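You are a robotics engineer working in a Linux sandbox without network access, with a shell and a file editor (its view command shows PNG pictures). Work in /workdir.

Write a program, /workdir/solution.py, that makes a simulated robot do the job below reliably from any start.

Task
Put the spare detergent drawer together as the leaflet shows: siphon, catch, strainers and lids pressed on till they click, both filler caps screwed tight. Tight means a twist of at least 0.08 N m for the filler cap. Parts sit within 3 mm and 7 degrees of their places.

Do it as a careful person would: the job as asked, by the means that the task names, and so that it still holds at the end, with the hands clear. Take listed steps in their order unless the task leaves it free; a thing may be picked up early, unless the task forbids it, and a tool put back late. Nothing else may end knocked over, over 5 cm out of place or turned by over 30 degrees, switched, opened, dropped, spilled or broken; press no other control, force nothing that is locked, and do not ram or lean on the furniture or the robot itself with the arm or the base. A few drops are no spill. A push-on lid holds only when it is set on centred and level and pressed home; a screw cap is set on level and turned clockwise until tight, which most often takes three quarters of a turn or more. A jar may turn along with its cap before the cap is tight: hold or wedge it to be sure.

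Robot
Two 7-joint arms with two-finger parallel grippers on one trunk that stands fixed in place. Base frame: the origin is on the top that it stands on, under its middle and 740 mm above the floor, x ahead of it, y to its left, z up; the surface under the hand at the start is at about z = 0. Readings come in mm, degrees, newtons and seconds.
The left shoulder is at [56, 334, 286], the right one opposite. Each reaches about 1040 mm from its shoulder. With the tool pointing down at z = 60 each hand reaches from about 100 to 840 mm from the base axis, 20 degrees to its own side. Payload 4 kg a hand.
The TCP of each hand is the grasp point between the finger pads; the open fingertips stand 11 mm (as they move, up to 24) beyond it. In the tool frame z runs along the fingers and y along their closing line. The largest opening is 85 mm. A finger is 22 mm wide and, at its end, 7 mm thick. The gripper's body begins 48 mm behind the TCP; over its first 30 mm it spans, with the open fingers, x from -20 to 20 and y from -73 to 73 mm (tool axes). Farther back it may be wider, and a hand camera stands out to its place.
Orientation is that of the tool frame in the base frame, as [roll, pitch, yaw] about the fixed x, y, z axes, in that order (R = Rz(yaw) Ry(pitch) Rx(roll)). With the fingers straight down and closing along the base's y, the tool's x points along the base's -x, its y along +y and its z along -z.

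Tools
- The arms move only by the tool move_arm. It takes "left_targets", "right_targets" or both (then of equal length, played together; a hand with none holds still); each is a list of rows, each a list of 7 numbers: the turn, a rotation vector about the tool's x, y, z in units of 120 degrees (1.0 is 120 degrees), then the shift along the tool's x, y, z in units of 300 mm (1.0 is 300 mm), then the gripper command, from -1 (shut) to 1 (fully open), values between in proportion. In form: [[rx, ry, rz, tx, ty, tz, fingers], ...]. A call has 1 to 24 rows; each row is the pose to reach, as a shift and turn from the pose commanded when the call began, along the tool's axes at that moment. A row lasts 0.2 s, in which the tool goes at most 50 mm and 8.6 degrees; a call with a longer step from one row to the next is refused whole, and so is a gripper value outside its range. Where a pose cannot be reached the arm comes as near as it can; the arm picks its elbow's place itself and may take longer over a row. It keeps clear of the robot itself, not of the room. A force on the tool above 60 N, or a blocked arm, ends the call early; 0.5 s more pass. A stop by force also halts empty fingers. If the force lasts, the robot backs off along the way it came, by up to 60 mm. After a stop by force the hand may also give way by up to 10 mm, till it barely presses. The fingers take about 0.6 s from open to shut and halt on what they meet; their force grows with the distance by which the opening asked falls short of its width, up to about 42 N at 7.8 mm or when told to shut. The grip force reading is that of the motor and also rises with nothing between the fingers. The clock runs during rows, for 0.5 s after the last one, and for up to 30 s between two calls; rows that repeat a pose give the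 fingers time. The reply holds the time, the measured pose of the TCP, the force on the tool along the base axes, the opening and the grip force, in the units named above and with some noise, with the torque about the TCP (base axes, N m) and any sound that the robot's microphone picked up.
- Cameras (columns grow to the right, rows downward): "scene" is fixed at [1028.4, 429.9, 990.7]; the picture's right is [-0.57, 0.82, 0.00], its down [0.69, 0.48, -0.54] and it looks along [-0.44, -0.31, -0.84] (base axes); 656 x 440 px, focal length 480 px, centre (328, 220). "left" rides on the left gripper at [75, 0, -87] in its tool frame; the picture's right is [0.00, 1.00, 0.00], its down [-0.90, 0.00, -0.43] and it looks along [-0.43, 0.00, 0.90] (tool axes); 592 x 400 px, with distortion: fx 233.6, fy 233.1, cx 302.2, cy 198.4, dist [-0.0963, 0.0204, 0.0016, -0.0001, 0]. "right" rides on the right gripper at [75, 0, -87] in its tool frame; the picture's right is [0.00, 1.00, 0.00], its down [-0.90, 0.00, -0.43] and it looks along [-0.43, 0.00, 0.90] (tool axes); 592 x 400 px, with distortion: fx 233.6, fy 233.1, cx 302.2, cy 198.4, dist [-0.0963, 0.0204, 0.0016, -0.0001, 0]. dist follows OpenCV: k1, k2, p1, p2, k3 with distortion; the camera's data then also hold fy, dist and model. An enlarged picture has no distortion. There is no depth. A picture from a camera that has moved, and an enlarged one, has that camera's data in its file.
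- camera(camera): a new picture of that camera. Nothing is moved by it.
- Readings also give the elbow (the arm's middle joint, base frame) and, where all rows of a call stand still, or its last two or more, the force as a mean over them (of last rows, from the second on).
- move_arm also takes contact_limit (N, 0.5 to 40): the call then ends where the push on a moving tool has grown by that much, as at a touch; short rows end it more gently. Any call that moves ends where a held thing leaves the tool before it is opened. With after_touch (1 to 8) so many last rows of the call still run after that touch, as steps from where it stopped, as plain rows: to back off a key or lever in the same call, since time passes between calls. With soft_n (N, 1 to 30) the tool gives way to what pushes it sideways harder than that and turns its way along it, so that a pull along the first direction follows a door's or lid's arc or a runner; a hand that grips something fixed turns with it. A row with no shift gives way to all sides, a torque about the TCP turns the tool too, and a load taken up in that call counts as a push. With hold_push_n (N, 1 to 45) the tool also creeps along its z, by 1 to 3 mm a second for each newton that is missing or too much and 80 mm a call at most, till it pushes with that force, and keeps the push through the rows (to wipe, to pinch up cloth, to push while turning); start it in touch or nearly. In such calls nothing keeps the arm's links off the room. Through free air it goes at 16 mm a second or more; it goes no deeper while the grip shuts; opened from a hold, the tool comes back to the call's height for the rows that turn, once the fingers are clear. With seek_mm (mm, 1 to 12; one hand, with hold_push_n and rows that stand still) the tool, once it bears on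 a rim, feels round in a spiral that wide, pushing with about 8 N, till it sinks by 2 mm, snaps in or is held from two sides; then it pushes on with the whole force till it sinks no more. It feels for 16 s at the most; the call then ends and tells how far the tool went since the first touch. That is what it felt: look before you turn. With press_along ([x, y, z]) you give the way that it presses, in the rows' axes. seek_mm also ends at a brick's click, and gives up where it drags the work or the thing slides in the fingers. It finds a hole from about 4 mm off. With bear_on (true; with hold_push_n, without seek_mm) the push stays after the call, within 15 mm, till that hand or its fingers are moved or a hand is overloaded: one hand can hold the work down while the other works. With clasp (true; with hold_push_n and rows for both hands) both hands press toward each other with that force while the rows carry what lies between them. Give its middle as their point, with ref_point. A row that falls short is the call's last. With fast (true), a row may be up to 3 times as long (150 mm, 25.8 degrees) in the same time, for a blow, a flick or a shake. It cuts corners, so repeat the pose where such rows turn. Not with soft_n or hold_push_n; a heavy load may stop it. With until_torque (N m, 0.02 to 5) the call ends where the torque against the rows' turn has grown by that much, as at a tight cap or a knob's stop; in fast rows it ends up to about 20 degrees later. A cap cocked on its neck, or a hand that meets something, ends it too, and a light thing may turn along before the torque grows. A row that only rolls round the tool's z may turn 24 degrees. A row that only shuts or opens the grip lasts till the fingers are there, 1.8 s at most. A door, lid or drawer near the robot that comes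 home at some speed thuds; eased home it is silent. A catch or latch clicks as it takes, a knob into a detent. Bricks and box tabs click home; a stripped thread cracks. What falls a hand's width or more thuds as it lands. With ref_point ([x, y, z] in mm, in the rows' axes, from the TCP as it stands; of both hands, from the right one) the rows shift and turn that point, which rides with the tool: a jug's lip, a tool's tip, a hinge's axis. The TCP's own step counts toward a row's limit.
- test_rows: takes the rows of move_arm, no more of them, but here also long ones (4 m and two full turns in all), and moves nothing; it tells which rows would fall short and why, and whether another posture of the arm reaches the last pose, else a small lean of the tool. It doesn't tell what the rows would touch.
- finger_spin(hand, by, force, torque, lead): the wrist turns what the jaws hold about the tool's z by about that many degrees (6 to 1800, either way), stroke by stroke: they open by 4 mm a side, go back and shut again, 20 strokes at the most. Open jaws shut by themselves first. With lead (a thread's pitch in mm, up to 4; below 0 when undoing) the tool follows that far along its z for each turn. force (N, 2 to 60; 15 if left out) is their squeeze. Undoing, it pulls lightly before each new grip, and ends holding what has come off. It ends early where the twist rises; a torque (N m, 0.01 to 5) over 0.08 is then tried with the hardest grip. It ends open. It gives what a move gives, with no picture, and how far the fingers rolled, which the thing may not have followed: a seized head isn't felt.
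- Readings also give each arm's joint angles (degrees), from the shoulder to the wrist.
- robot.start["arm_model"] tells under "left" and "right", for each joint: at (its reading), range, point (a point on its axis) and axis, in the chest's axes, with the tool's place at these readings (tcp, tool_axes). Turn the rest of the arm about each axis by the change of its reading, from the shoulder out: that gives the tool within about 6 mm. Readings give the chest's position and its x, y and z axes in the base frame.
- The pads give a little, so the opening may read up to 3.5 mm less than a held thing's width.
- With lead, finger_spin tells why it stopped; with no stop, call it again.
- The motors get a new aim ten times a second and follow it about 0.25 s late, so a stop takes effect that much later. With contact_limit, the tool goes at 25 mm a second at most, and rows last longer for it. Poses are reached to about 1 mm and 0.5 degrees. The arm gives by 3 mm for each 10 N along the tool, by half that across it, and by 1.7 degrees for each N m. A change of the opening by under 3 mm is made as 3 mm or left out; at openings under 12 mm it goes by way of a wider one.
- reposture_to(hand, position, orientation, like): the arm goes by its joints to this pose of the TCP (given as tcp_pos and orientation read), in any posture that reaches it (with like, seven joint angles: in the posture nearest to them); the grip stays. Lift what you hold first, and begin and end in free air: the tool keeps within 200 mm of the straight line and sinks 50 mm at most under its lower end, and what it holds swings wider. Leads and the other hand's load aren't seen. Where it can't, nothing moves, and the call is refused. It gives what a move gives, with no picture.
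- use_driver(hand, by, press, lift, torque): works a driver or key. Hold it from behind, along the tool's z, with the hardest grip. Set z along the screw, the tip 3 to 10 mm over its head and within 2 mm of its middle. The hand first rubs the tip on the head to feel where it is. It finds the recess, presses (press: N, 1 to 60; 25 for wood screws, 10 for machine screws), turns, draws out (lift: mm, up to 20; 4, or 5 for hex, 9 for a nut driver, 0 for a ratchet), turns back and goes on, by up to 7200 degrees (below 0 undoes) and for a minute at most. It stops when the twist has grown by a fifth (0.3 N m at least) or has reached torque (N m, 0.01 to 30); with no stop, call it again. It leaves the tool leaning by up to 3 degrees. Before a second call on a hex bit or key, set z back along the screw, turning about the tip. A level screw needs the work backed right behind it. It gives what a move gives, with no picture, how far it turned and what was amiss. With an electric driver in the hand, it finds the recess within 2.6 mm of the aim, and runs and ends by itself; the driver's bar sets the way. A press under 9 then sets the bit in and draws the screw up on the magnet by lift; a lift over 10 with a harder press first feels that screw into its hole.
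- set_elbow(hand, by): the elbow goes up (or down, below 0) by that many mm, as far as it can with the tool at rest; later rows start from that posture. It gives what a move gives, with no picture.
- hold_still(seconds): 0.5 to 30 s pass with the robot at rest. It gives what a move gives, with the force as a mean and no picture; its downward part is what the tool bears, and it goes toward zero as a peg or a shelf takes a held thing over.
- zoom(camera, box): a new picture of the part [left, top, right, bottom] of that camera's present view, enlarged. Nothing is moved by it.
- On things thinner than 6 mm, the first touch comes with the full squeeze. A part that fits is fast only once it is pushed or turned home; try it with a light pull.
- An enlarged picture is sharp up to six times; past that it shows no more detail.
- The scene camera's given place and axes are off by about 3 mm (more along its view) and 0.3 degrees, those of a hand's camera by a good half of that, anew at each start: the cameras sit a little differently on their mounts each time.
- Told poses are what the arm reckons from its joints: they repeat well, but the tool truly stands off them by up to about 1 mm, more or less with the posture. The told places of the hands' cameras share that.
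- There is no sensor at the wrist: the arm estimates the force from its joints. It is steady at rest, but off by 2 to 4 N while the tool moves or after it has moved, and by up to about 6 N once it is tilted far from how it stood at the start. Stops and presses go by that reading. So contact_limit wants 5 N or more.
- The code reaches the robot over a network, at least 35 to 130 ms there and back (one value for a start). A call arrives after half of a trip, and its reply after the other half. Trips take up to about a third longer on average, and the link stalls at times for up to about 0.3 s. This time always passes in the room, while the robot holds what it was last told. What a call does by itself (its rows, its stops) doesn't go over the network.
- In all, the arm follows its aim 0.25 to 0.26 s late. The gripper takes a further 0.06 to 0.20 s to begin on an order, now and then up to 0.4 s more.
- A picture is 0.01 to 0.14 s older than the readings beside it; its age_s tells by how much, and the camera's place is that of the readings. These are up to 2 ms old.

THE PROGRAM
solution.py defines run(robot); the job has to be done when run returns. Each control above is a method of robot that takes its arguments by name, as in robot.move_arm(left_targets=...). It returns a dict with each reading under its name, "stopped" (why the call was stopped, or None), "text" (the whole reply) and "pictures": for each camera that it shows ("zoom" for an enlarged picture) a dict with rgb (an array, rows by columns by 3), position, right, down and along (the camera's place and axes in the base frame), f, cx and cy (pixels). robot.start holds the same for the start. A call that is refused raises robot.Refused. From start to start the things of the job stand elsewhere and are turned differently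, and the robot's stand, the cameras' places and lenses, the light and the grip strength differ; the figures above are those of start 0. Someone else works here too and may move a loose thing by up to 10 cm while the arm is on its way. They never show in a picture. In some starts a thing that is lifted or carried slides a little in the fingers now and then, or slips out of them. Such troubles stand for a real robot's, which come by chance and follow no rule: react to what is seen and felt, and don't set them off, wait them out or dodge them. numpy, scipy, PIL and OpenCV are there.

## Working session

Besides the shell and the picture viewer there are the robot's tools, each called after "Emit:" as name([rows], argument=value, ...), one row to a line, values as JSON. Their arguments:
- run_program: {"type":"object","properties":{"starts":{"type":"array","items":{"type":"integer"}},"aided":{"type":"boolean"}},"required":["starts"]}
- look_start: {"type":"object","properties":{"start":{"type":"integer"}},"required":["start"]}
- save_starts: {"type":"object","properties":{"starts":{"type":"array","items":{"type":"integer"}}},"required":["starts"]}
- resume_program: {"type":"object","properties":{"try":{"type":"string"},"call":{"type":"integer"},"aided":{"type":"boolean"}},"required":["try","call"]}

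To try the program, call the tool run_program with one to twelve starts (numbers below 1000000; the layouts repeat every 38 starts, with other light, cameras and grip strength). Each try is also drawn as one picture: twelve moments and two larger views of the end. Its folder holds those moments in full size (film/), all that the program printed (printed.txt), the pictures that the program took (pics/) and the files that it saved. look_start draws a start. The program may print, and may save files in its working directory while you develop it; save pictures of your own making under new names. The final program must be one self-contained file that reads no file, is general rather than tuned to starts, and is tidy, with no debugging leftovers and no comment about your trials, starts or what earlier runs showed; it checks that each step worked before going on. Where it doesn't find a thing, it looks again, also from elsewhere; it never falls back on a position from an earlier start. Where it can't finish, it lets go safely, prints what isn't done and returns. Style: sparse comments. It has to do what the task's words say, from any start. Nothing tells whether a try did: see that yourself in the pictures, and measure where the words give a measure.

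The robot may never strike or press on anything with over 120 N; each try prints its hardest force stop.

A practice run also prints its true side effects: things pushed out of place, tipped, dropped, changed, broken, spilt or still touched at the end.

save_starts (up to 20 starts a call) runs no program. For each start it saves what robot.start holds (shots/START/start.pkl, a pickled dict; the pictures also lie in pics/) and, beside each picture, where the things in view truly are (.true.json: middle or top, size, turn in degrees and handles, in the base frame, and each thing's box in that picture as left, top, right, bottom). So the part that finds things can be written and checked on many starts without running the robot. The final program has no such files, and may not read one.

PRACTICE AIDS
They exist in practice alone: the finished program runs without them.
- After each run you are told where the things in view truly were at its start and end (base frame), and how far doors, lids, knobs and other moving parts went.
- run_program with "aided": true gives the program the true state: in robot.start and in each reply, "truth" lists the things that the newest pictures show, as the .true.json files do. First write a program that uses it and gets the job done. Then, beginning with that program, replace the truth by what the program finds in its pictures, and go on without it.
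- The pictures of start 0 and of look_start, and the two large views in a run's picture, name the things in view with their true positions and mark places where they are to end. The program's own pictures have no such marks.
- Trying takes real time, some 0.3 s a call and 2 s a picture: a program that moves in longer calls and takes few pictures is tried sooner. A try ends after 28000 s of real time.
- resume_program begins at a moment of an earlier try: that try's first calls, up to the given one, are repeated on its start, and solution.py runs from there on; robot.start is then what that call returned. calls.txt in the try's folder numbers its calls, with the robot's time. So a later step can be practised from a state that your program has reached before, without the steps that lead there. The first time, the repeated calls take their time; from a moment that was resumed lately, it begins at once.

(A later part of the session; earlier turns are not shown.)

Emit:
run_program(starts=[532,38,117,122], aided=true)

```text
start 532: the program ran to its end; ended at 1137 s after 946 calls; force stops 0; side effects: none; picture: runs/065_start532/film.png
truly, at the start (base frame, mm): detergent drawer tray middle [617.0, -39.0, 23.0], turned 86.0 degrees; powder flap middle [953.0, -120.0, 32.0], turned -59.0 degrees; drawer front middle [384.0, -24.0, 37.0], turned -155.0 degrees; detergent tank middle [531.0, 249.0, 30.0], turned -83.0 degrees; softener tank middle [374.0, 202.0, 30.0], turned 2.0 degrees; siphon cap middle [182.0, 31.0, 11.0], turned 170.0 degrees; release catch middle [776.0, 255.0, 9.0], turned 1.0 degrees; strainer middle [555.0, 150.0, 9.0], turned 96.0 degrees; detergent tank lid middle [802.0, 45.0, 11.0], turned 179.0 degrees; filler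 cap middle [492.0, 125.0, 8.0], turned 151.0 degrees; strainer middle [233.0, -135.0, 9.0], turned -132.0 degrees; softener tank lid middle [238.0, 270.0, 11.0], turned -99.0 degrees; filler cap middle [126.0, -85.0, 8.0], turned -115.0 degrees; leaflet middle [477.0, -305.0, 133.0], turned 179.0 degrees
truly, at the end (base frame, mm): detergent drawer tray middle [618.0, -39.0, 23.0], turned 86.0 degrees; powder flap middle [219.0, -1.0, 32.0], turned 121.0 degrees; drawer front middle [384.0, -24.0, 37.0], turned -155.0 degrees; detergent tank middle [531.0, 249.0, 30.0], turned -83.0 degrees; softener tank middle [374.0, 202.0, 30.0], turned 2.0 degrees; siphon cap middle [241.0, 139.0, 11.0], turned -180.0 degrees; release catch middle [931.0, 146.0, 13.0], turned -130.0 degrees; strainer middle [1002.0, 41.0, 9.0], turned -145.0 degrees; detergent tank lid middle [802.0, 45.0, 11.0], turned 179.0 degrees; filler cap middle [492.0, 125.0, 8.0], turned 151.0 degrees; strainer middle [1009.0, 74.0, 9.0], turned -163.0 degrees; softener tank lid middle [238.0, 270.0, 11.0], turned -99.0 degrees; filler cap middle [126.0, -85.0, 8.0], turned -115.0 degrees; leaflet middle [477.0, -305.0, 133.0], turned 179.0 degrees; plastic cup middle [-70.0, -298.0, 50.0], turned 180.0 degrees
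+ssF+

start 38: the program ran to its end; ended at 1108 s after 796 calls; force stops 0; side effects: none; picture: runs/065_start38/film.png
truly, at the start (base frame, mm): detergent drawer tray middle [617.0, -39.0, 23.0], turned 86.0 degrees; powder flap middle [953.0, -120.0, 32.0], turned -59.0 degrees; drawer front middle [384.0, -24.0, 37.0], turned -155.0 degrees; detergent tank middle [531.0, 249.0, 30.0], turned -83.0 degrees; softener tank middle [374.0, 202.0, 30.0], turned 2.0 degrees; siphon cap middle [182.0, 31.0, 11.0], turned 170.0 degrees; release catch middle [776.0, 255.0, 9.0], turned 1.0 degrees; strainer middle [555.0, 150.0, 9.0], turned 96.0 degrees; detergent tank lid middle [802.0, 45.0, 11.0], turned 179.0 degrees; filler cap middle [492.0, 125.0, 8.0], turned 151.0 degrees; strainer middle [233.0, -135.0, 9.0], turned -132.0 degrees; softener tank lid middle [238.0, 270.0, 11.0], turned -99.0 degrees; filler cap middle [126.0, -85.0, 8.0], turned -115.0 degrees; leaflet middle [477.0, -305.0, 133.0], turned 179.0 degrees
truly, at the end (base frame, mm): detergent drawer tray middle [617.0, -39.0, 23.0], turned 86.0 degrees; powder flap middle [321.0, 60.0, 32.0], turned 120.0 degrees; drawer front middle [384.0, -24.0, 37.0], turned -155.0 degrees; detergent tank middle [531.0, 249.0, 30.0], turned -83.0 degrees; softener tank middle [374.0, 202.0, 30.0], turned 2.0 degrees; siphon cap middle [182.0, 31.0, 11.0], turned 170.0 degrees; release catch middle [120.0, -201.0, 9.0], turned -60.0 degrees; strainer middle [979.0, 172.0, 9.0], turned 32.0 degrees; detergent tank lid middle [802.0, 45.0, 11.0], turned 179.0 degrees; filler cap middle [492.0, 125.0, 8.0], turned 151.0 degrees; strainer middle [122.0, 137.0, 9.0], turned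 118.0 degrees; softener tank lid middle [238.0, 270.0, 11.0], turned -99.0 degrees; filler cap middle [180.0, -148.0, 8.0], turned -114.0 degrees; leaflet middle [477.0, -305.0, 133.0], turned 179.0 degrees; catch block middle [880.0, -78.0, 9.0], turned 180.0 degrees
+F+s+

start 117: the program ran to its end; ended at 757 s after 550 calls; force stops 0; side effects: none; picture: runs/065_start117/film.png
truly, at the start (base frame, mm): detergent drawer tray middle [299.0, 71.0, 23.0], turned -91.0 degrees; powder flap middle [273.0, 439.0, 32.0], turned -28.0 degrees; drawer front middle [443.0, -126.0, 37.0], turned -91.0 degrees; detergent tank middle [325.0, 245.0, 30.0], turned -114.0 degrees; softener tank middle [356.0, -163.0, 30.0], turned 17.0 degrees; siphon cap middle [224.0, -89.0, 11.0], turned -156.0 degrees; release catch middle [493.0, 320.0, 9.0], turned -21.0 degrees; strainer middle [288.0, 365.0, 9.0], turned -110.0 degrees; detergent tank lid middle [128.0, 144.0, 11.0], turned 167.0 degrees; filler cap middle [485.0, 220.0, 8.0], turned -94.0 degrees; strainer middle [124.0, -131.0, 9.0], turned -99.0 degrees; softener tank lid middle [382.0, -373.0, 11.0], turned 166.0 degrees; filler cap middle [231.0, -216.0, 8.0], turned -36.0 degrees; dish brush middle [648.0, 580.0, 20.0], turned -82.0 degrees; leaflet middle [650.0, 45.0, 133.0], turned -90.0 degrees; catch block middle [428.0, 380.0, 9.0], turned -90.0 degrees
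truly, at the end (base frame, mm): detergent drawer tray middle [299.0, 72.0, 23.0], turned -91.0 degrees; powder flap middle [180.0, -159.0, 9.0], turned -120.0 degrees; drawer front middle [280.0, -219.0, 37.0], turned -67.0 degrees; detergent tank middle [260.0, 240.0, 30.0], turned -120.0 degrees; softener tank middle [356.0, -163.0, 30.0], turned 17.0 degrees; siphon cap middle [224.0, -89.0, 11.0], turned -156.0 degrees; release catch middle [120.0, -219.0, 9.0], turned -60.0 degrees; strainer middle [288.0, 365.0, 9.0], turned -110.0 degrees; detergent tank lid middle [128.0, 144.0, 11.0], turned 167.0 degrees; filler cap middle [440.0, -80.0, 8.0], turned -154.0 degrees; strainer middle [461.0, 0.0, 9.0], turned 180.0 degrees; softener tank lid middle [382.0, -373.0, 11.0], turned 166.0 degrees; filler cap middle [300.0, -59.0, 8.0], turned 23.0 degrees; leaflet middle [651.0, 45.0, 133.0], turned -90.0 degrees
+++++

start 122: the program ran to its end; ended at 713 s after 460 calls; force stops 0; side effects: none; picture: runs/065_start122/film.png
truly, at the start (base frame, mm): detergent drawer tray middle [365.0, -5.0, 23.0], turned -108.0 degrees; powder flap middle [133.0, 403.0, 32.0], turned 17.0 degrees; drawer front middle [443.0, -227.0, 37.0], turned 64.0 degrees; detergent tank middle [288.0, 158.0, 30.0], turned -95.0 degrees; softener tank middle [161.0, 2.0, 30.0], turned -161.0 degrees; siphon cap middle [177.0, -189.0, 11.0], turned -153.0 degrees; release catch middle [488.0, 174.0, 9.0], turned 4.0 degrees; strainer middle [542.0, 347.0, 9.0], turned -102.0 degrees; detergent tank lid middle [416.0, 251.0, 11.0], turned -87.0 degrees; filler cap middle [241.0, 255.0, 8.0], turned 147.0 degrees; strainer middle [292.0, -201.0, 9.0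], turned 86.0 degrees; softener tank lid middle [246.0, -320.0, 11.0], turned 103.0 degrees; filler cap middle [381.0, -421.0, 8.0], turned 156.0 degrees; catch block middle [428.0, 330.0, 9.0], turned -90.0 degrees; leaflet middle [652.0, -4.0, 133.0], turned -84.0 degrees; dish brush middle [648.0, 530.0, 20.0], turned -82.0 degrees
truly, at the end (base frame, mm): detergent drawer tray middle [365.0, -2.0, 23.0], turned -107.0 degrees; powder flap middle [133.0, 403.0, 32.0], turned 17.0 degrees; drawer front middle [443.0, -227.0, 37.0], turned 64.0 degrees; detergent tank middle [218.0, 299.0, 30.0], turned -74.0 degrees; softener tank middle [362.0, -378.0, 30.0], turned -74.0 degrees; release catch middle [488.0, 174.0, 9.0], turned 4.0 degrees; strainer middle [140.0, 60.0, 9.0], turned -120.0 degrees; detergent tank lid middle [416.0, 251.0, 11.0], turned -87.0 degrees; filler cap middle [200.0, 120.0, 8.0], turned 177.0 degrees; strainer middle [320.0, -180.0, 9.0], turned -120.0 degrees; softener tank lid middle [246.0, -320.0, 11.0], turned 103.0 degrees; filler cap middle [120.0, 180.0, 8.0], turned -160.0 degrees; catch block middle [428.0, 330.0, 9.0], turned -90.0 degrees
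+++++
```

```bash
cd /workdir; for s in 532 38 117 122; do echo "== $s"; grep -E "SETUP|EPISODE|GOT|FAIL|TROUBLE| drag|put_aside|LIES" runs/065_start$s/log.txt | sed 's/ of the [a-z]* [a-z]*//g; s/  */ /g' | cut -c1-120; done
```

```text
== 532
 40.8 SETUP far siphon cap
 80.6 #93 drag siphon cap
 100.8 #108 drag siphon cap
 125.6 #123 drag siphon cap
 147.8 #134 drag siphon cap
 170.0 #144 drag siphon cap
 192.8 EPISODE far siphon cap 
 202.2 LIES siphon cap [966.8 194.4 10.9] tilt 90 TRUE ([968.0, 194.0, 11.0], 90, [-3.0, 24.0])
 249.2 GOT siphon cap in 56
 261.4 TROUBLE the siphon cap has slipped from the left hand
 266.5 LIES siphon cap [ 598.7 -107.8 14.7] tilt 90 TRUE ([599.0, -107.0, 15.0], 90, [1.0, 28.0])
 340.2 SETUP far strainer
 365.9 TROUBLE the strainer has slipped from the right hand
 365.9 NOSETUP the strainer has slipped from the right hand
 366.9 SETUP far release catch
 384.0 TROUBLE reposture_to was refused: it found no way there; nothing moved
 398.4 TROUBLE the release catch has slipped from the left hand
 398.4 NOSETUP the release catch has slipped from the left hand
 400.7 SETUP far strainer
 446.0 #286 drag strainer
 467.4 #306 drag strainer
 492.9 #322 drag strainer
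 517.5 #342 drag strainer
 527.0 #352 drag strainer
 558.8 EPISODE far strainer 
 623.9 #436 drag strainer
 675.2 #476 drag strainer
 707.7 #512 drag strainer
 730.4 #535 drag strainer
 777.4 #592 drag strainer
 812.9 #613 drag strainer
1037.5 FAIL strainer time TRUE None
1037.5 SETUP far powder flap
1064.2 TROUBLE reposture_to was refused: it found no way there; nothing moved
1081.8 #914 drag powder flap
1087.6 EPISODE far powder flap 
1093.7 LIES powder flap [934.2 48.5 8.6] tilt 95 TRUE ([935.0, 48.0, 9.0], 95, [-5.0, 22.0])
1118.5 GOT powder flap in 31
== 38
 37.5 SETUP far powder flap
 68.7 TROUBLE reposture_to was refused: it found no way there; nothing moved
 72.2 TROUBLE reposture_to was refused: it found no way there; nothing moved
 88.3 #84 drag powder flap
 95.9 EPISODE far powder flap 
 100.4 LIES powder flap [934.3 85.5 8.5] tilt 95 TRUE ([935.0, 86.0, 9.0], 95, [-5.0, 22.0])
 132.7 GOT powder flap in 37
 152.3 SETUP far strainer
 184.5 TROUBLE reposture_to was refused: it found no way there; nothing moved
 200.4 #142 drag strainer
 226.5 EPISODE far strainer 
 237.0 #176 drag strainer
 270.0 #197 drag strainer
 297.9 TROUBLE the strainer does not budge
 304.8 #218 drag strainer
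 326.4 TROUBLE the strainer does not budge
 333.2 #239 drag strainer
 354.1 TROUBLE the strainer does not budge
 359.8 #259 drag strainer
 381.9 TROUBLE the strainer does not budge
 468.7 #367 drag strainer
 505.1 TROUBLE the strainer does not budge
 513.3 #390 drag strainer
 536.5 TROUBLE the strainer does not budge
 545.5 #417 drag strainer
 568.7 TROUBLE the strainer does not budge
 577.2 #441 drag strainer
 601.1 #462 drag strainer
 632.8 #481 drag strainer
 664.7 TROUBLE the strainer does not budge
 674.0 FAIL strainer time TRUE ([979.0, 172.0, 9.0], 91, [-4.0, 22.0])
 675.4 SETUP far release catch
 706.6 #527 drag release catch
 710.4 EPISODE far release catch 
 720.2 LIES release catc [959.7 82. 9. ] tilt 90 TRUE ([960.0, 80.0, 9.0], 90, [0.0, 18.0])
 765.8 GOT release catch in 55
 789.4 SETUP far filler cap
 798.3 TROUBLE the filler cap is no longer where it was
 798.3 NOSETUP the filler cap is no longer where it was
 800.0 SETUP far strainer
 839.0 #604 drag strainer
 859.9 #625 drag strainer
 887.4 #646 drag strainer
 913.8 #668 drag strainer
 942.0 #688 drag strainer
 968.6 EPISODE far strainer 
1027.5 LIES strainer of [986.1 50.2 9. ] tilt 90 TRUE ([986.0, 49.0, 9.0], 90, [-2.0, 21.0])
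1083.1 GOT strainer in 114
== 117
 31.1 SETUP wall powder flap
 95.2 EPISODE wall powder flap tray
 98.3 LIES powder flap [447.9 74.7 8.6] tilt 95 TRUE ([447.0, 74.0, 9.0], 95, [-5.0, 22.0])
 144.1 GOT powder flap in 49
 157.2 SETUP hem filler cap
 188.1 EPISODE hem filler cap drawer front
 192.0 #168 drag filler cap
 260.5 #248 put_aside detergent tank
 288.3 TROUBLE the detergent tank is no longer where it was
 319.0 #286 put_aside drawer front
 352.0 LIES filler cap o [487.8 218.8 8. ] tilt 0 TRUE ([485.0, 220.0, 8.0], 0, [0.0, 16.0])
 377.5 GOT filler cap in 189
 391.2 SETUP wall strainer
 444.3 EPISODE wall strainer leaflet
 462.9 LIES strainer of [547.7 90.3 9. ] tilt 90 TRUE ([546.0, 90.0, 9.0], 90, [-2.0, 20.0])
 515.3 GOT strainer in 71
 545.3 SETUP wall release catch
 595.3 EPISODE wall release catch leaflet
 598.4 LIES release catc [529.2 208.9 9. ] tilt 90 TRUE ([528.0, 209.0, 9.0], 90, [0.0, 18.0])
 636.6 GOT release catch in 41
 653.3 SETUP hem filler cap
 688.5 EPISODE hem filler cap drawer front
 692.0 LIES filler cap o [ 232.9 -215.2 15.4] tilt 1 TRUE ([231.0, -216.0, 8.0], 0, [0.0, 16.0])
 744.2 GOT filler cap in 56
== 122
 32.3 SETUP hem filler cap
 72.9 EPISODE hem filler cap softener tank
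 77.4 LIES filler cap o [ 381.4 -421.5 13. ] tilt 1 TRUE ([381.0, -421.0, 8.0], 0, [0.0, 16.0])
 110.2 GOT filler cap in 37
 126.3 SETUP wall strainer
 180.4 EPISODE wall strainer tray
 267.4 LIES strainer of [ 403. -113.9 9. ] tilt 90 TRUE ([403.0, -114.0, 9.0], 90, [-2.0, 20.0])
 322.7 GOT strainer in 142
 348.7 SETUP wall strainer
 406.7 EPISODE wall strainer tray
 412.0 LIES strainer of [260.9 58.2 9. ] tilt 90 TRUE ([261.0, 59.0, 9.0], 90, [-2.0, 20.0])
 465.1 GOT strainer in 58
 490.7 SETUP wall siphon cap
 554.7 EPISODE wall siphon cap tray
 558.4 LIES siphon cap [259.4 60.9 11. ] tilt 90 TRUE ([259.0, 61.0, 11.0], 90, [-3.0, 24.0])
 606.4 GOT siphon cap in 52
 628.7 SETUP hem filler cap
 663.6 EPISODE hem filler cap detergent tank
 666.1 LIES filler cap o [241.7 254.5 13.9] tilt 1 TRUE ([241.0, 255.0, 8.0], 0, [0.0, 16.0])
 700.3 GOT filler cap in 37
```

```bash
cd /workdir && awk '$1>=226 && $1<=385' runs/065_start38/log.txt | sed 's/ of the [a-z]* [a-z]*//g; s/  */ /g' | cut -c1-150 | head -50;  awk '$1>=558 && $1<=850' runs/065_start532/log.txt | grep -v "scan [a-z]*$"| sed 's/ of the [a-z]* [a-z]*//g; s/  */ /g' | cut -c1-150 | head -50
```

```text
 226.5 scan left strainer of:-1.04 d=[16. 11.5 -0. ] a=0
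 226.5 EPISODE far strainer 
 226.5 #163 search
 237.0 scan left strainer of:0.43
 237.0 #176 drag strainer
 251.2 scan left strainer of:+0.44 d=[ 0.3 -0. -0. ] a=0
 268.8 #188 hold=8 off [894.3 171.8 25.6] F [ 3.7 -4. 7.5] M [0.09, -0.54, -0.08] o 0.0
 270.0 scan left strainer of:-0.43 d=[10.6 7.7 0. ] a=0
 270.0 #197 drag strainer
 280.2 scan left strainer of:+0.45 d=[ 0.2 -0. 0. ] a=0
 296.5 #209 hold=8 off [904.1 179.8 25.6] F [ 2.9 -2.7 6.4] M [0.11, -0.49, -0.1] o 0.0
 297.9 scan left strainer of:+0.42 d=[ 0.2 -0.2 -0. ] a=1
 297.9 TROUBLE the strainer does not budge
 297.9 #217 recover strainer
 304.8 #218 drag strainer
 308.4 scan left strainer of:+0.44 d=[ 0.3 -0.2 0. ] a=0
 325.2 #230 hold=8 off [905.1 179.8 25.4] F [ 5.1 -3.7 6.3] M [0.17, -0.37, 0.06] o 0.0
 326.4 scan left strainer of:+0.45 d=[1.1 1.5 0. ] a=0
 326.4 TROUBLE the strainer does not budge
 326.4 #238 recover strainer
 333.2 #239 drag strainer
 336.9 scan left strainer of:+0.45 d=[ 0.2 -0.3 -0. ] a=0
 352.8 #251 hold=8 off [913. 172.3 25.5] F [ 4.2 -4.4 6.8] M [0.39, -0.49, -0.04] o 0.0
 354.1 scan left strainer of:+0.51 d=[ 0.9 0.5 -0. ] a=0
 354.1 TROUBLE the strainer does not budge
 354.1 #258 recover strainer
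 359.8 #259 drag strainer
 363.4 scan left strainer of:+0.47 d=[ 0.1 -0.2 0. ] a=0
 380.8 #272 hold=8 off [904.8 202.3 25.5] F [ 4.2 -4.8 8.6] M [-0.21, -0.18, -0.07] o 0.0
 381.9 scan left strainer of:+0.42 d=[ 1.1 0.7 -0. ] a=1
 381.9 TROUBLE the strainer does not budge
 381.9 #280 recover strainer
 558.8 scan left strainer of:-0.45 d=[33.1 18.7 0. ] a=4
 558.8 EPISODE far strainer 
 558.8 #374 search
 573.2 scan left strainer of:0.31 strainer of:0.21
 573.2 #381 make_way left
 581.2 scan right strainer of:0.31 strainer of:+0.33 d=[1. 0.2 0. ] a=0
 581.2 #389 make_way left
 591.2 scan right strainer of:0.31
 591.2 #404 make_way right
 610.8 scan left strainer of:0.35
 623.9 scan left release cat:0.59 strainer of:+0.37 d=[-0.4 0. -0. ] a=0
 623.9 #436 drag strainer
 641.6 scan left strainer of:LOST
 641.6 #442 search
 641.6 #442 make_way left
 651.2 #458 make_way right
 662.8 scan left strainer of:0.39
 675.2 scan left strainer of:+0.38 d=[ 0.2 -0.1 -0. ] a=0
 675.2 #476 drag strainer
 690.8 scan left strainer of:LOST
 690.8 #482 search
 695.1 scan right strainer of:0.29
 707.7 scan left strainer of:0.40
 707.7 #512 drag strainer
 722.9 scan left strainer of:LOST
 722.9 #518 search
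 722.9 #518 make_way right
 730.4 scan left strainer of:0.42
 730.4 #535 drag strainer
 744.3 scan left strainer of:LOST
 744.3 #541 search
 749.9 #559 make_way left
 761.5 #578 make_way right
 777.4 scan left strainer of:0.44
 777.4 #592 drag strainer
 795.0 scan left strainer of:+0.49 d=[ 0.2 -0. 0. ] a=0
 811.7 #604 hold=8 off [934.7 65.1 21.2] F [ 5.3 -4.7 8.5] M [0.11, -0.43, -0.19] o 0.0
 812.9 scan left strainer of:+0.35 d=[ 1.1 5.1 -0. ] a=7
 812.9 #613 drag strainer
 824.3 scan left strainer of:+0.43 d=[ 0.3 -0. 0. ] a=0
 839.8 #625 hold=8 off [930.5 71.8 19.3] F [ 4.9 -3.5 4.8] M [-0.02, -0.29, -0.16] o 0.0
 841.6 scan left strainer of:LOST
 841.6 #633 search
```

```bash
cd /workdir && python3 - <<'EOF'
exec(open('/workdir/dev/sub.py').read())
sub('src/i_job.py','''        tools = [pose(turn(Z, yaw) @ turn(Y, 180 + lean), top + 4 * Z) @ pose(p=(7 * np.sign(lean), 0, -fingertip(0)))
                 for yaw''','''        tools = [pose(turn(Z, yaw) @ turn(Y, 180 + lean), top + 4 * Z)
                 @ pose(p=(11 * np.sign(lean), 0, abs(lean) / 8 - fingertip(0)))
                 for yaw''')
sub('dev/e26.py',"for p in small[:5]:","if job.tray.middle[0]>580: small.sort(key=lambda p:'strainer' not in p.name); small=small[:2]\n        for p in small[:5]:")
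EOF
python3 - <<'EOF'
exec(open('/workdir/dev/lib.py').read())
for lean in (0,25,-25,45,58):
    T=pose(turn(Y,180+lean),np.zeros(3))@pose(p=(11*np.sign(lean),0,abs(lean)/8-fingertip(0)))
    P=apply(T,pad_shape(0).solids[0].points); k=P[:,2].argmin(); print(lean,'dir',T[:3,2],'lowest',P[k])
EOF
python3 dev/build.py dev/spy.py dev/e20.py dev/e26.py
```

```text
0 dir [ 0.  0. -1.] lowest [-6.2  0.   0. ]
25 dir [-0.42  0.   -0.91] lowest [-3.89  0.   -1.24]
-25 dir [ 0.42  0.   -0.91] lowest [ 3.89  0.   -1.24]
45 dir [-0.71  0.   -0.71] lowest [-4.05  0.   -1.96]
58 dir [-0.85  0.   -0.53] lowest [-3.93  0.   -1.92]
```

Emit:
run_program(starts=[38,76,114], aided=true)

```text
start 38: the program ran to its end; ended at 240 s after 201 calls; force stops 0; side effects: none; picture: runs/066_start38/film.png
truly, at the start (base frame, mm): detergent drawer tray middle [617.0, -39.0, 23.0], turned 86.0 degrees; powder flap middle [953.0, -120.0, 32.0], turned -59.0 degrees; drawer front middle [384.0, -24.0, 37.0], turned -155.0 degrees; detergent tank middle [531.0, 249.0, 30.0], turned -83.0 degrees; softener tank middle [374.0, 202.0, 30.0], turned 2.0 degrees; siphon cap middle [182.0, 31.0, 11.0], turned 170.0 degrees; release catch middle [776.0, 255.0, 9.0], turned 1.0 degrees; strainer middle [555.0, 150.0, 9.0], turned 96.0 degrees; detergent tank lid middle [802.0, 45.0, 11.0], turned 179.0 degrees; filler cap middle [492.0, 125.0, 8.0], turned 151.0 degrees; strainer middle [233.0, -135.0, 9.0], turned -132.0 degrees; softener tank lid middle [238.0, 270.0, 11.0], turned -99.0 degrees; filler cap middle [126.0, -85.0, 8.0], turned -115.0 degrees; leaflet middle [477.0, -305.0, 133.0], turned 179.0 degrees
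truly, at the end (base frame, mm): detergent drawer tray middle [617.0, -39.0, 23.0], turned 86.0 degrees; powder flap middle [953.0, -120.0, 32.0], turned -59.0 degrees; drawer front middle [384.0, -24.0, 37.0], turned -155.0 degrees; detergent tank middle [531.0, 249.0, 30.0], turned -83.0 degrees; softener tank middle [374.0, 202.0, 30.0], turned 2.0 degrees; siphon cap middle [182.0, 31.0, 11.0], turned 170.0 degrees; release catch middle [776.0, 255.0, 9.0], turned 1.0 degrees; strainer middle [121.0, 142.0, 9.0], turned 60.0 degrees; detergent tank lid middle [802.0, 45.0, 11.0], turned 179.0 degrees; filler cap middle [492.0, 125.0, 8.0], turned 151.0 degrees; strainer middle [996.0, 54.0, 9.0], turned 168.0 degrees; softener tank lid middle [238.0, 270.0, 11.0], turned -99.0 degrees; catch block middle [880.0, -78.0, 9.0], turned 180.0 degrees; leaflet middle [477.0, -305.0, 133.0], turned 179.0 degrees; dish brush middle [1080.0, -298.0, 20.0], turned -172.0 degrees
ss

start 76: the program ran to its end; ended at 308 s after 226 calls; force stops 0; side effects: none; picture: runs/066_start76/film.png
truly, at the start (base frame, mm): detergent drawer tray middle [617.0, -39.0, 23.0], turned 86.0 degrees; powder flap middle [953.0, -120.0, 32.0], turned -59.0 degrees; drawer front middle [384.0, -24.0, 37.0], turned -155.0 degrees; detergent tank middle [531.0, 249.0, 30.0], turned -83.0 degrees; softener tank middle [374.0, 202.0, 30.0], turned 2.0 degrees; siphon cap middle [182.0, 31.0, 11.0], turned 170.0 degrees; release catch middle [776.0, 255.0, 9.0], turned 1.0 degrees; strainer middle [555.0, 150.0, 9.0], turned 96.0 degrees; detergent tank lid middle [802.0, 45.0, 11.0], turned 179.0 degrees; filler cap middle [492.0, 125.0, 8.0], turned 151.0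 degrees; strainer middle [233.0, -135.0, 9.0], turned -132.0 degrees; softener tank lid middle [238.0, 270.0, 11.0], turned -99.0 degrees; filler cap middle [126.0, -85.0, 8.0], turned -115.0 degrees; leaflet middle [477.0, -305.0, 133.0], turned 179.0 degrees
truly, at the end (base frame, mm): detergent drawer tray middle [617.0, -39.0, 23.0], turned 86.0 degrees; powder flap middle [953.0, -120.0, 32.0], turned -59.0 degrees; drawer front middle [384.0, -24.0, 37.0], turned -155.0 degrees; detergent tank middle [531.0, 249.0, 30.0], turned -83.0 degrees; softener tank middle [374.0, 202.0, 30.0], turned 2.0 degrees; siphon cap middle [182.0, 31.0, 11.0], turned 170.0 degrees; release catch middle [776.0, 255.0, 9.0], turned 1.0 degrees; strainer middle [300.0, 59.0, 9.0], turned -60.0 degrees; detergent tank lid middle [802.0, 45.0, 11.0], turned 179.0 degrees; filler cap middle [492.0, 125.0, 8.0], turned 151.0 degrees; strainer middle [241.0, 140.0, 9.0], turned 180.0 degrees; softener tank lid middle [238.0, 270.0, 11.0], turned -99.0 degrees; filler cap middle [126.0, -85.0, 8.0], turned -115.0 degrees; leaflet middle [477.0, -305.0, 133.0], turned 179.0 degrees
++

start 114: the program ran to its end; ended at 478 s after 396 calls; force stops 0; side effects: none; picture: runs/066_start114/film.png
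truly, at the start (base frame, mm): detergent drawer tray middle [617.0, -39.0, 23.0], turned 86.0 degrees; powder flap middle [953.0, -120.0, 32.0], turned -59.0 degrees; drawer front middle [384.0, -24.0, 37.0], turned -155.0 degrees; detergent tank middle [531.0, 249.0, 30.0], turned -83.0 degrees; softener tank middle [374.0, 202.0, 30.0], turned 2.0 degrees; siphon cap middle [182.0, 31.0, 11.0], turned 170.0 degrees; release catch middle [776.0, 255.0, 9.0], turned 1.0 degrees; strainer middle [555.0, 150.0, 9.0], turned 96.0 degrees; detergent tank lid middle [802.0, 45.0, 11.0], turned 179.0 degrees; filler cap middle [492.0, 125.0, 8.0], turned 151.0 degrees; strainer middle [233.0, -135.0, 9.0], turned -132.0 degrees; softener tank lid middle [238.0, 270.0, 11.0], turned -99.0 degrees; filler cap middle [126.0, -85.0, 8.0], turned -115.0 degrees; leaflet middle [477.0, -305.0, 133.0], turned 179.0 degrees
truly, at the end (base frame, mm): detergent drawer tray middle [617.0, -39.0, 23.0], turned 86.0 degrees; powder flap middle [953.0, -120.0, 32.0], turned -59.0 degrees; drawer front middle [384.0, -24.0, 37.0], turned -155.0 degrees; detergent tank middle [531.0, 249.0, 30.0], turned -83.0 degrees; softener tank middle [374.0, 202.0, 30.0], turned 2.0 degrees; siphon cap middle [182.0, 31.0, 11.0], turned 170.0 degrees; release catch middle [776.0, 255.0, 9.0], turned 1.0 degrees; strainer middle [320.0, 61.0, 9.0], turned -60.0 degrees; detergent tank lid middle [802.0, 45.0, 11.0], turned 179.0 degrees; filler cap middle [492.0, 125.0, 8.0], turned 151.0 degrees; strainer middle [987.0, 64.0, 9.0], turned -18.0 degrees; softener tank lid middle [238.0, 270.0, 11.0], turned -99.0 degrees; filler cap middle [126.0, -85.0, 8.0], turned -115.0 degrees; catch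 block middle [880.0, -78.0, 9.0], turned 180.0 degrees; leaflet middle [477.0, -305.0, 133.0], turned 179.0 degrees; dish brush middle [1080.0, -298.0, 20.0], turned -172.0 degrees
+s
```

```bash
cd /workdir; for s in 38 76 114; do echo "== $s"; grep -E "SETUP|EPISODE|GOT|FAIL|TROUBLE|LIES|scan .* d=" runs/066_start$s/log.txt | awk '$1>36' | sed 's/ of the [a-z]* [a-z]*//g; s/  */ /g' | cut -c1-110 | grep -v "d=\[ *-*0\.[0-9 ]* *-*0\." ; done
```

```text
== 38
 60.8 TROUBLE no setup
 60.8 NOSETUP no setup
 83.3 SETUP far strainer
 131.5 scan left strainer of:+0.44 d=[3.8 0.5 0. ] a=0
 150.4 scan left strainer of:+0.34 d=[ 3.6 -2.7 0. ] a=2
 179.2 scan left strainer of:-1.66 d=[ 61. -19.4 -0. ] a=2
 206.9 scan left strainer of:+0.34 d=[ 6.3 -2. 0. ] a=5
 232.5 scan left strainer of:+0.39 d=[ 1.1 -0.9 0. ] a=0
 232.5 TROUBLE the strainer does not budge
 232.5 NOSETUP the strainer does not budge
== 76
 40.6 scan left strainer of:+0.68 d=[-0.1 -1.1 -0. ] a=0
 77.4 scan left strainer of:+0.42 d=[ 1.8 -0.4 -0. ] a=1
 94.0 EPISODE far strainer 
 104.8 LIES strainer of [944.2 219.2 9. ] tilt 90 TRUE ([943.0, 221.0, 9.0], 90, [-2.0, 20.0])
 132.8 GOT strainer in 39
 156.2 SETUP far strainer
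 171.7 scan left strainer of:+0.62 d=[ 0.5 1. -0. ] a=0
 203.2 scan left strainer of:+0.74 d=[ 2.6 -2.6 -0. ] a=0
 219.1 scan left strainer of:-1.18 d=[ 9. -2.7 -0.1] a=10
 229.7 EPISODE far strainer 
 234.6 LIES strainer of [959.4 71.9 8.9] tilt 90 TRUE ([959.0, 73.0, 9.0], 90, [-2.0, 20.0])
 280.9 GOT strainer in 51
== 114
 41.5 SETUP far strainer
 60.6 scan left strainer of:+0.53 d=[ 1.2 -0.4 -0. ] a=0
 95.6 scan left strainer of:+0.43 d=[ 2.2 -2.1 -0. ] a=0
 111.3 scan left strainer of:+0.00 d=[-0.4 -3.3 5.9] a=2
 117.3 scan left strainer of:+0.49 d=[ 0.2 2.7 -5.9] a=2
 142.3 scan left strainer of:+0.05 d=[-0.8 -6.3 0.5] a=3
 164.9 EPISODE far strainer 
 309.8 LIES strainer of [934.8 203.6 9. ] tilt 90 TRUE ([934.0, 205.0, 9.0], 90, [-4.0, 22.0])
 345.0 GOT strainer in 180
 368.8 SETUP far strainer
 378.1 scan left strainer of:+0.65 d=[ 2. -1. -0.] a=0
 417.6 scan left strainer of:+0.60 d=[ 1.9 -0.6 -0. ] a=0
 434.9 scan left strainer of:-0.99 d=[ 19.5 -13. -0. ] a=2
 466.7 scan left strainer of:-0.63 d=[11.4 -4.1 -0. ] a=15
 477.8 TROUBLE the left hand did not arrive: out of reach
 477.8 NOSETUP the left hand did not arrive: out of reach
```

```bash
cd /workdir && cp -r src /tmp/src_067 && python3 dev/build.py dev/spy.py dev/e9.py
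```

```text
(no output)
```

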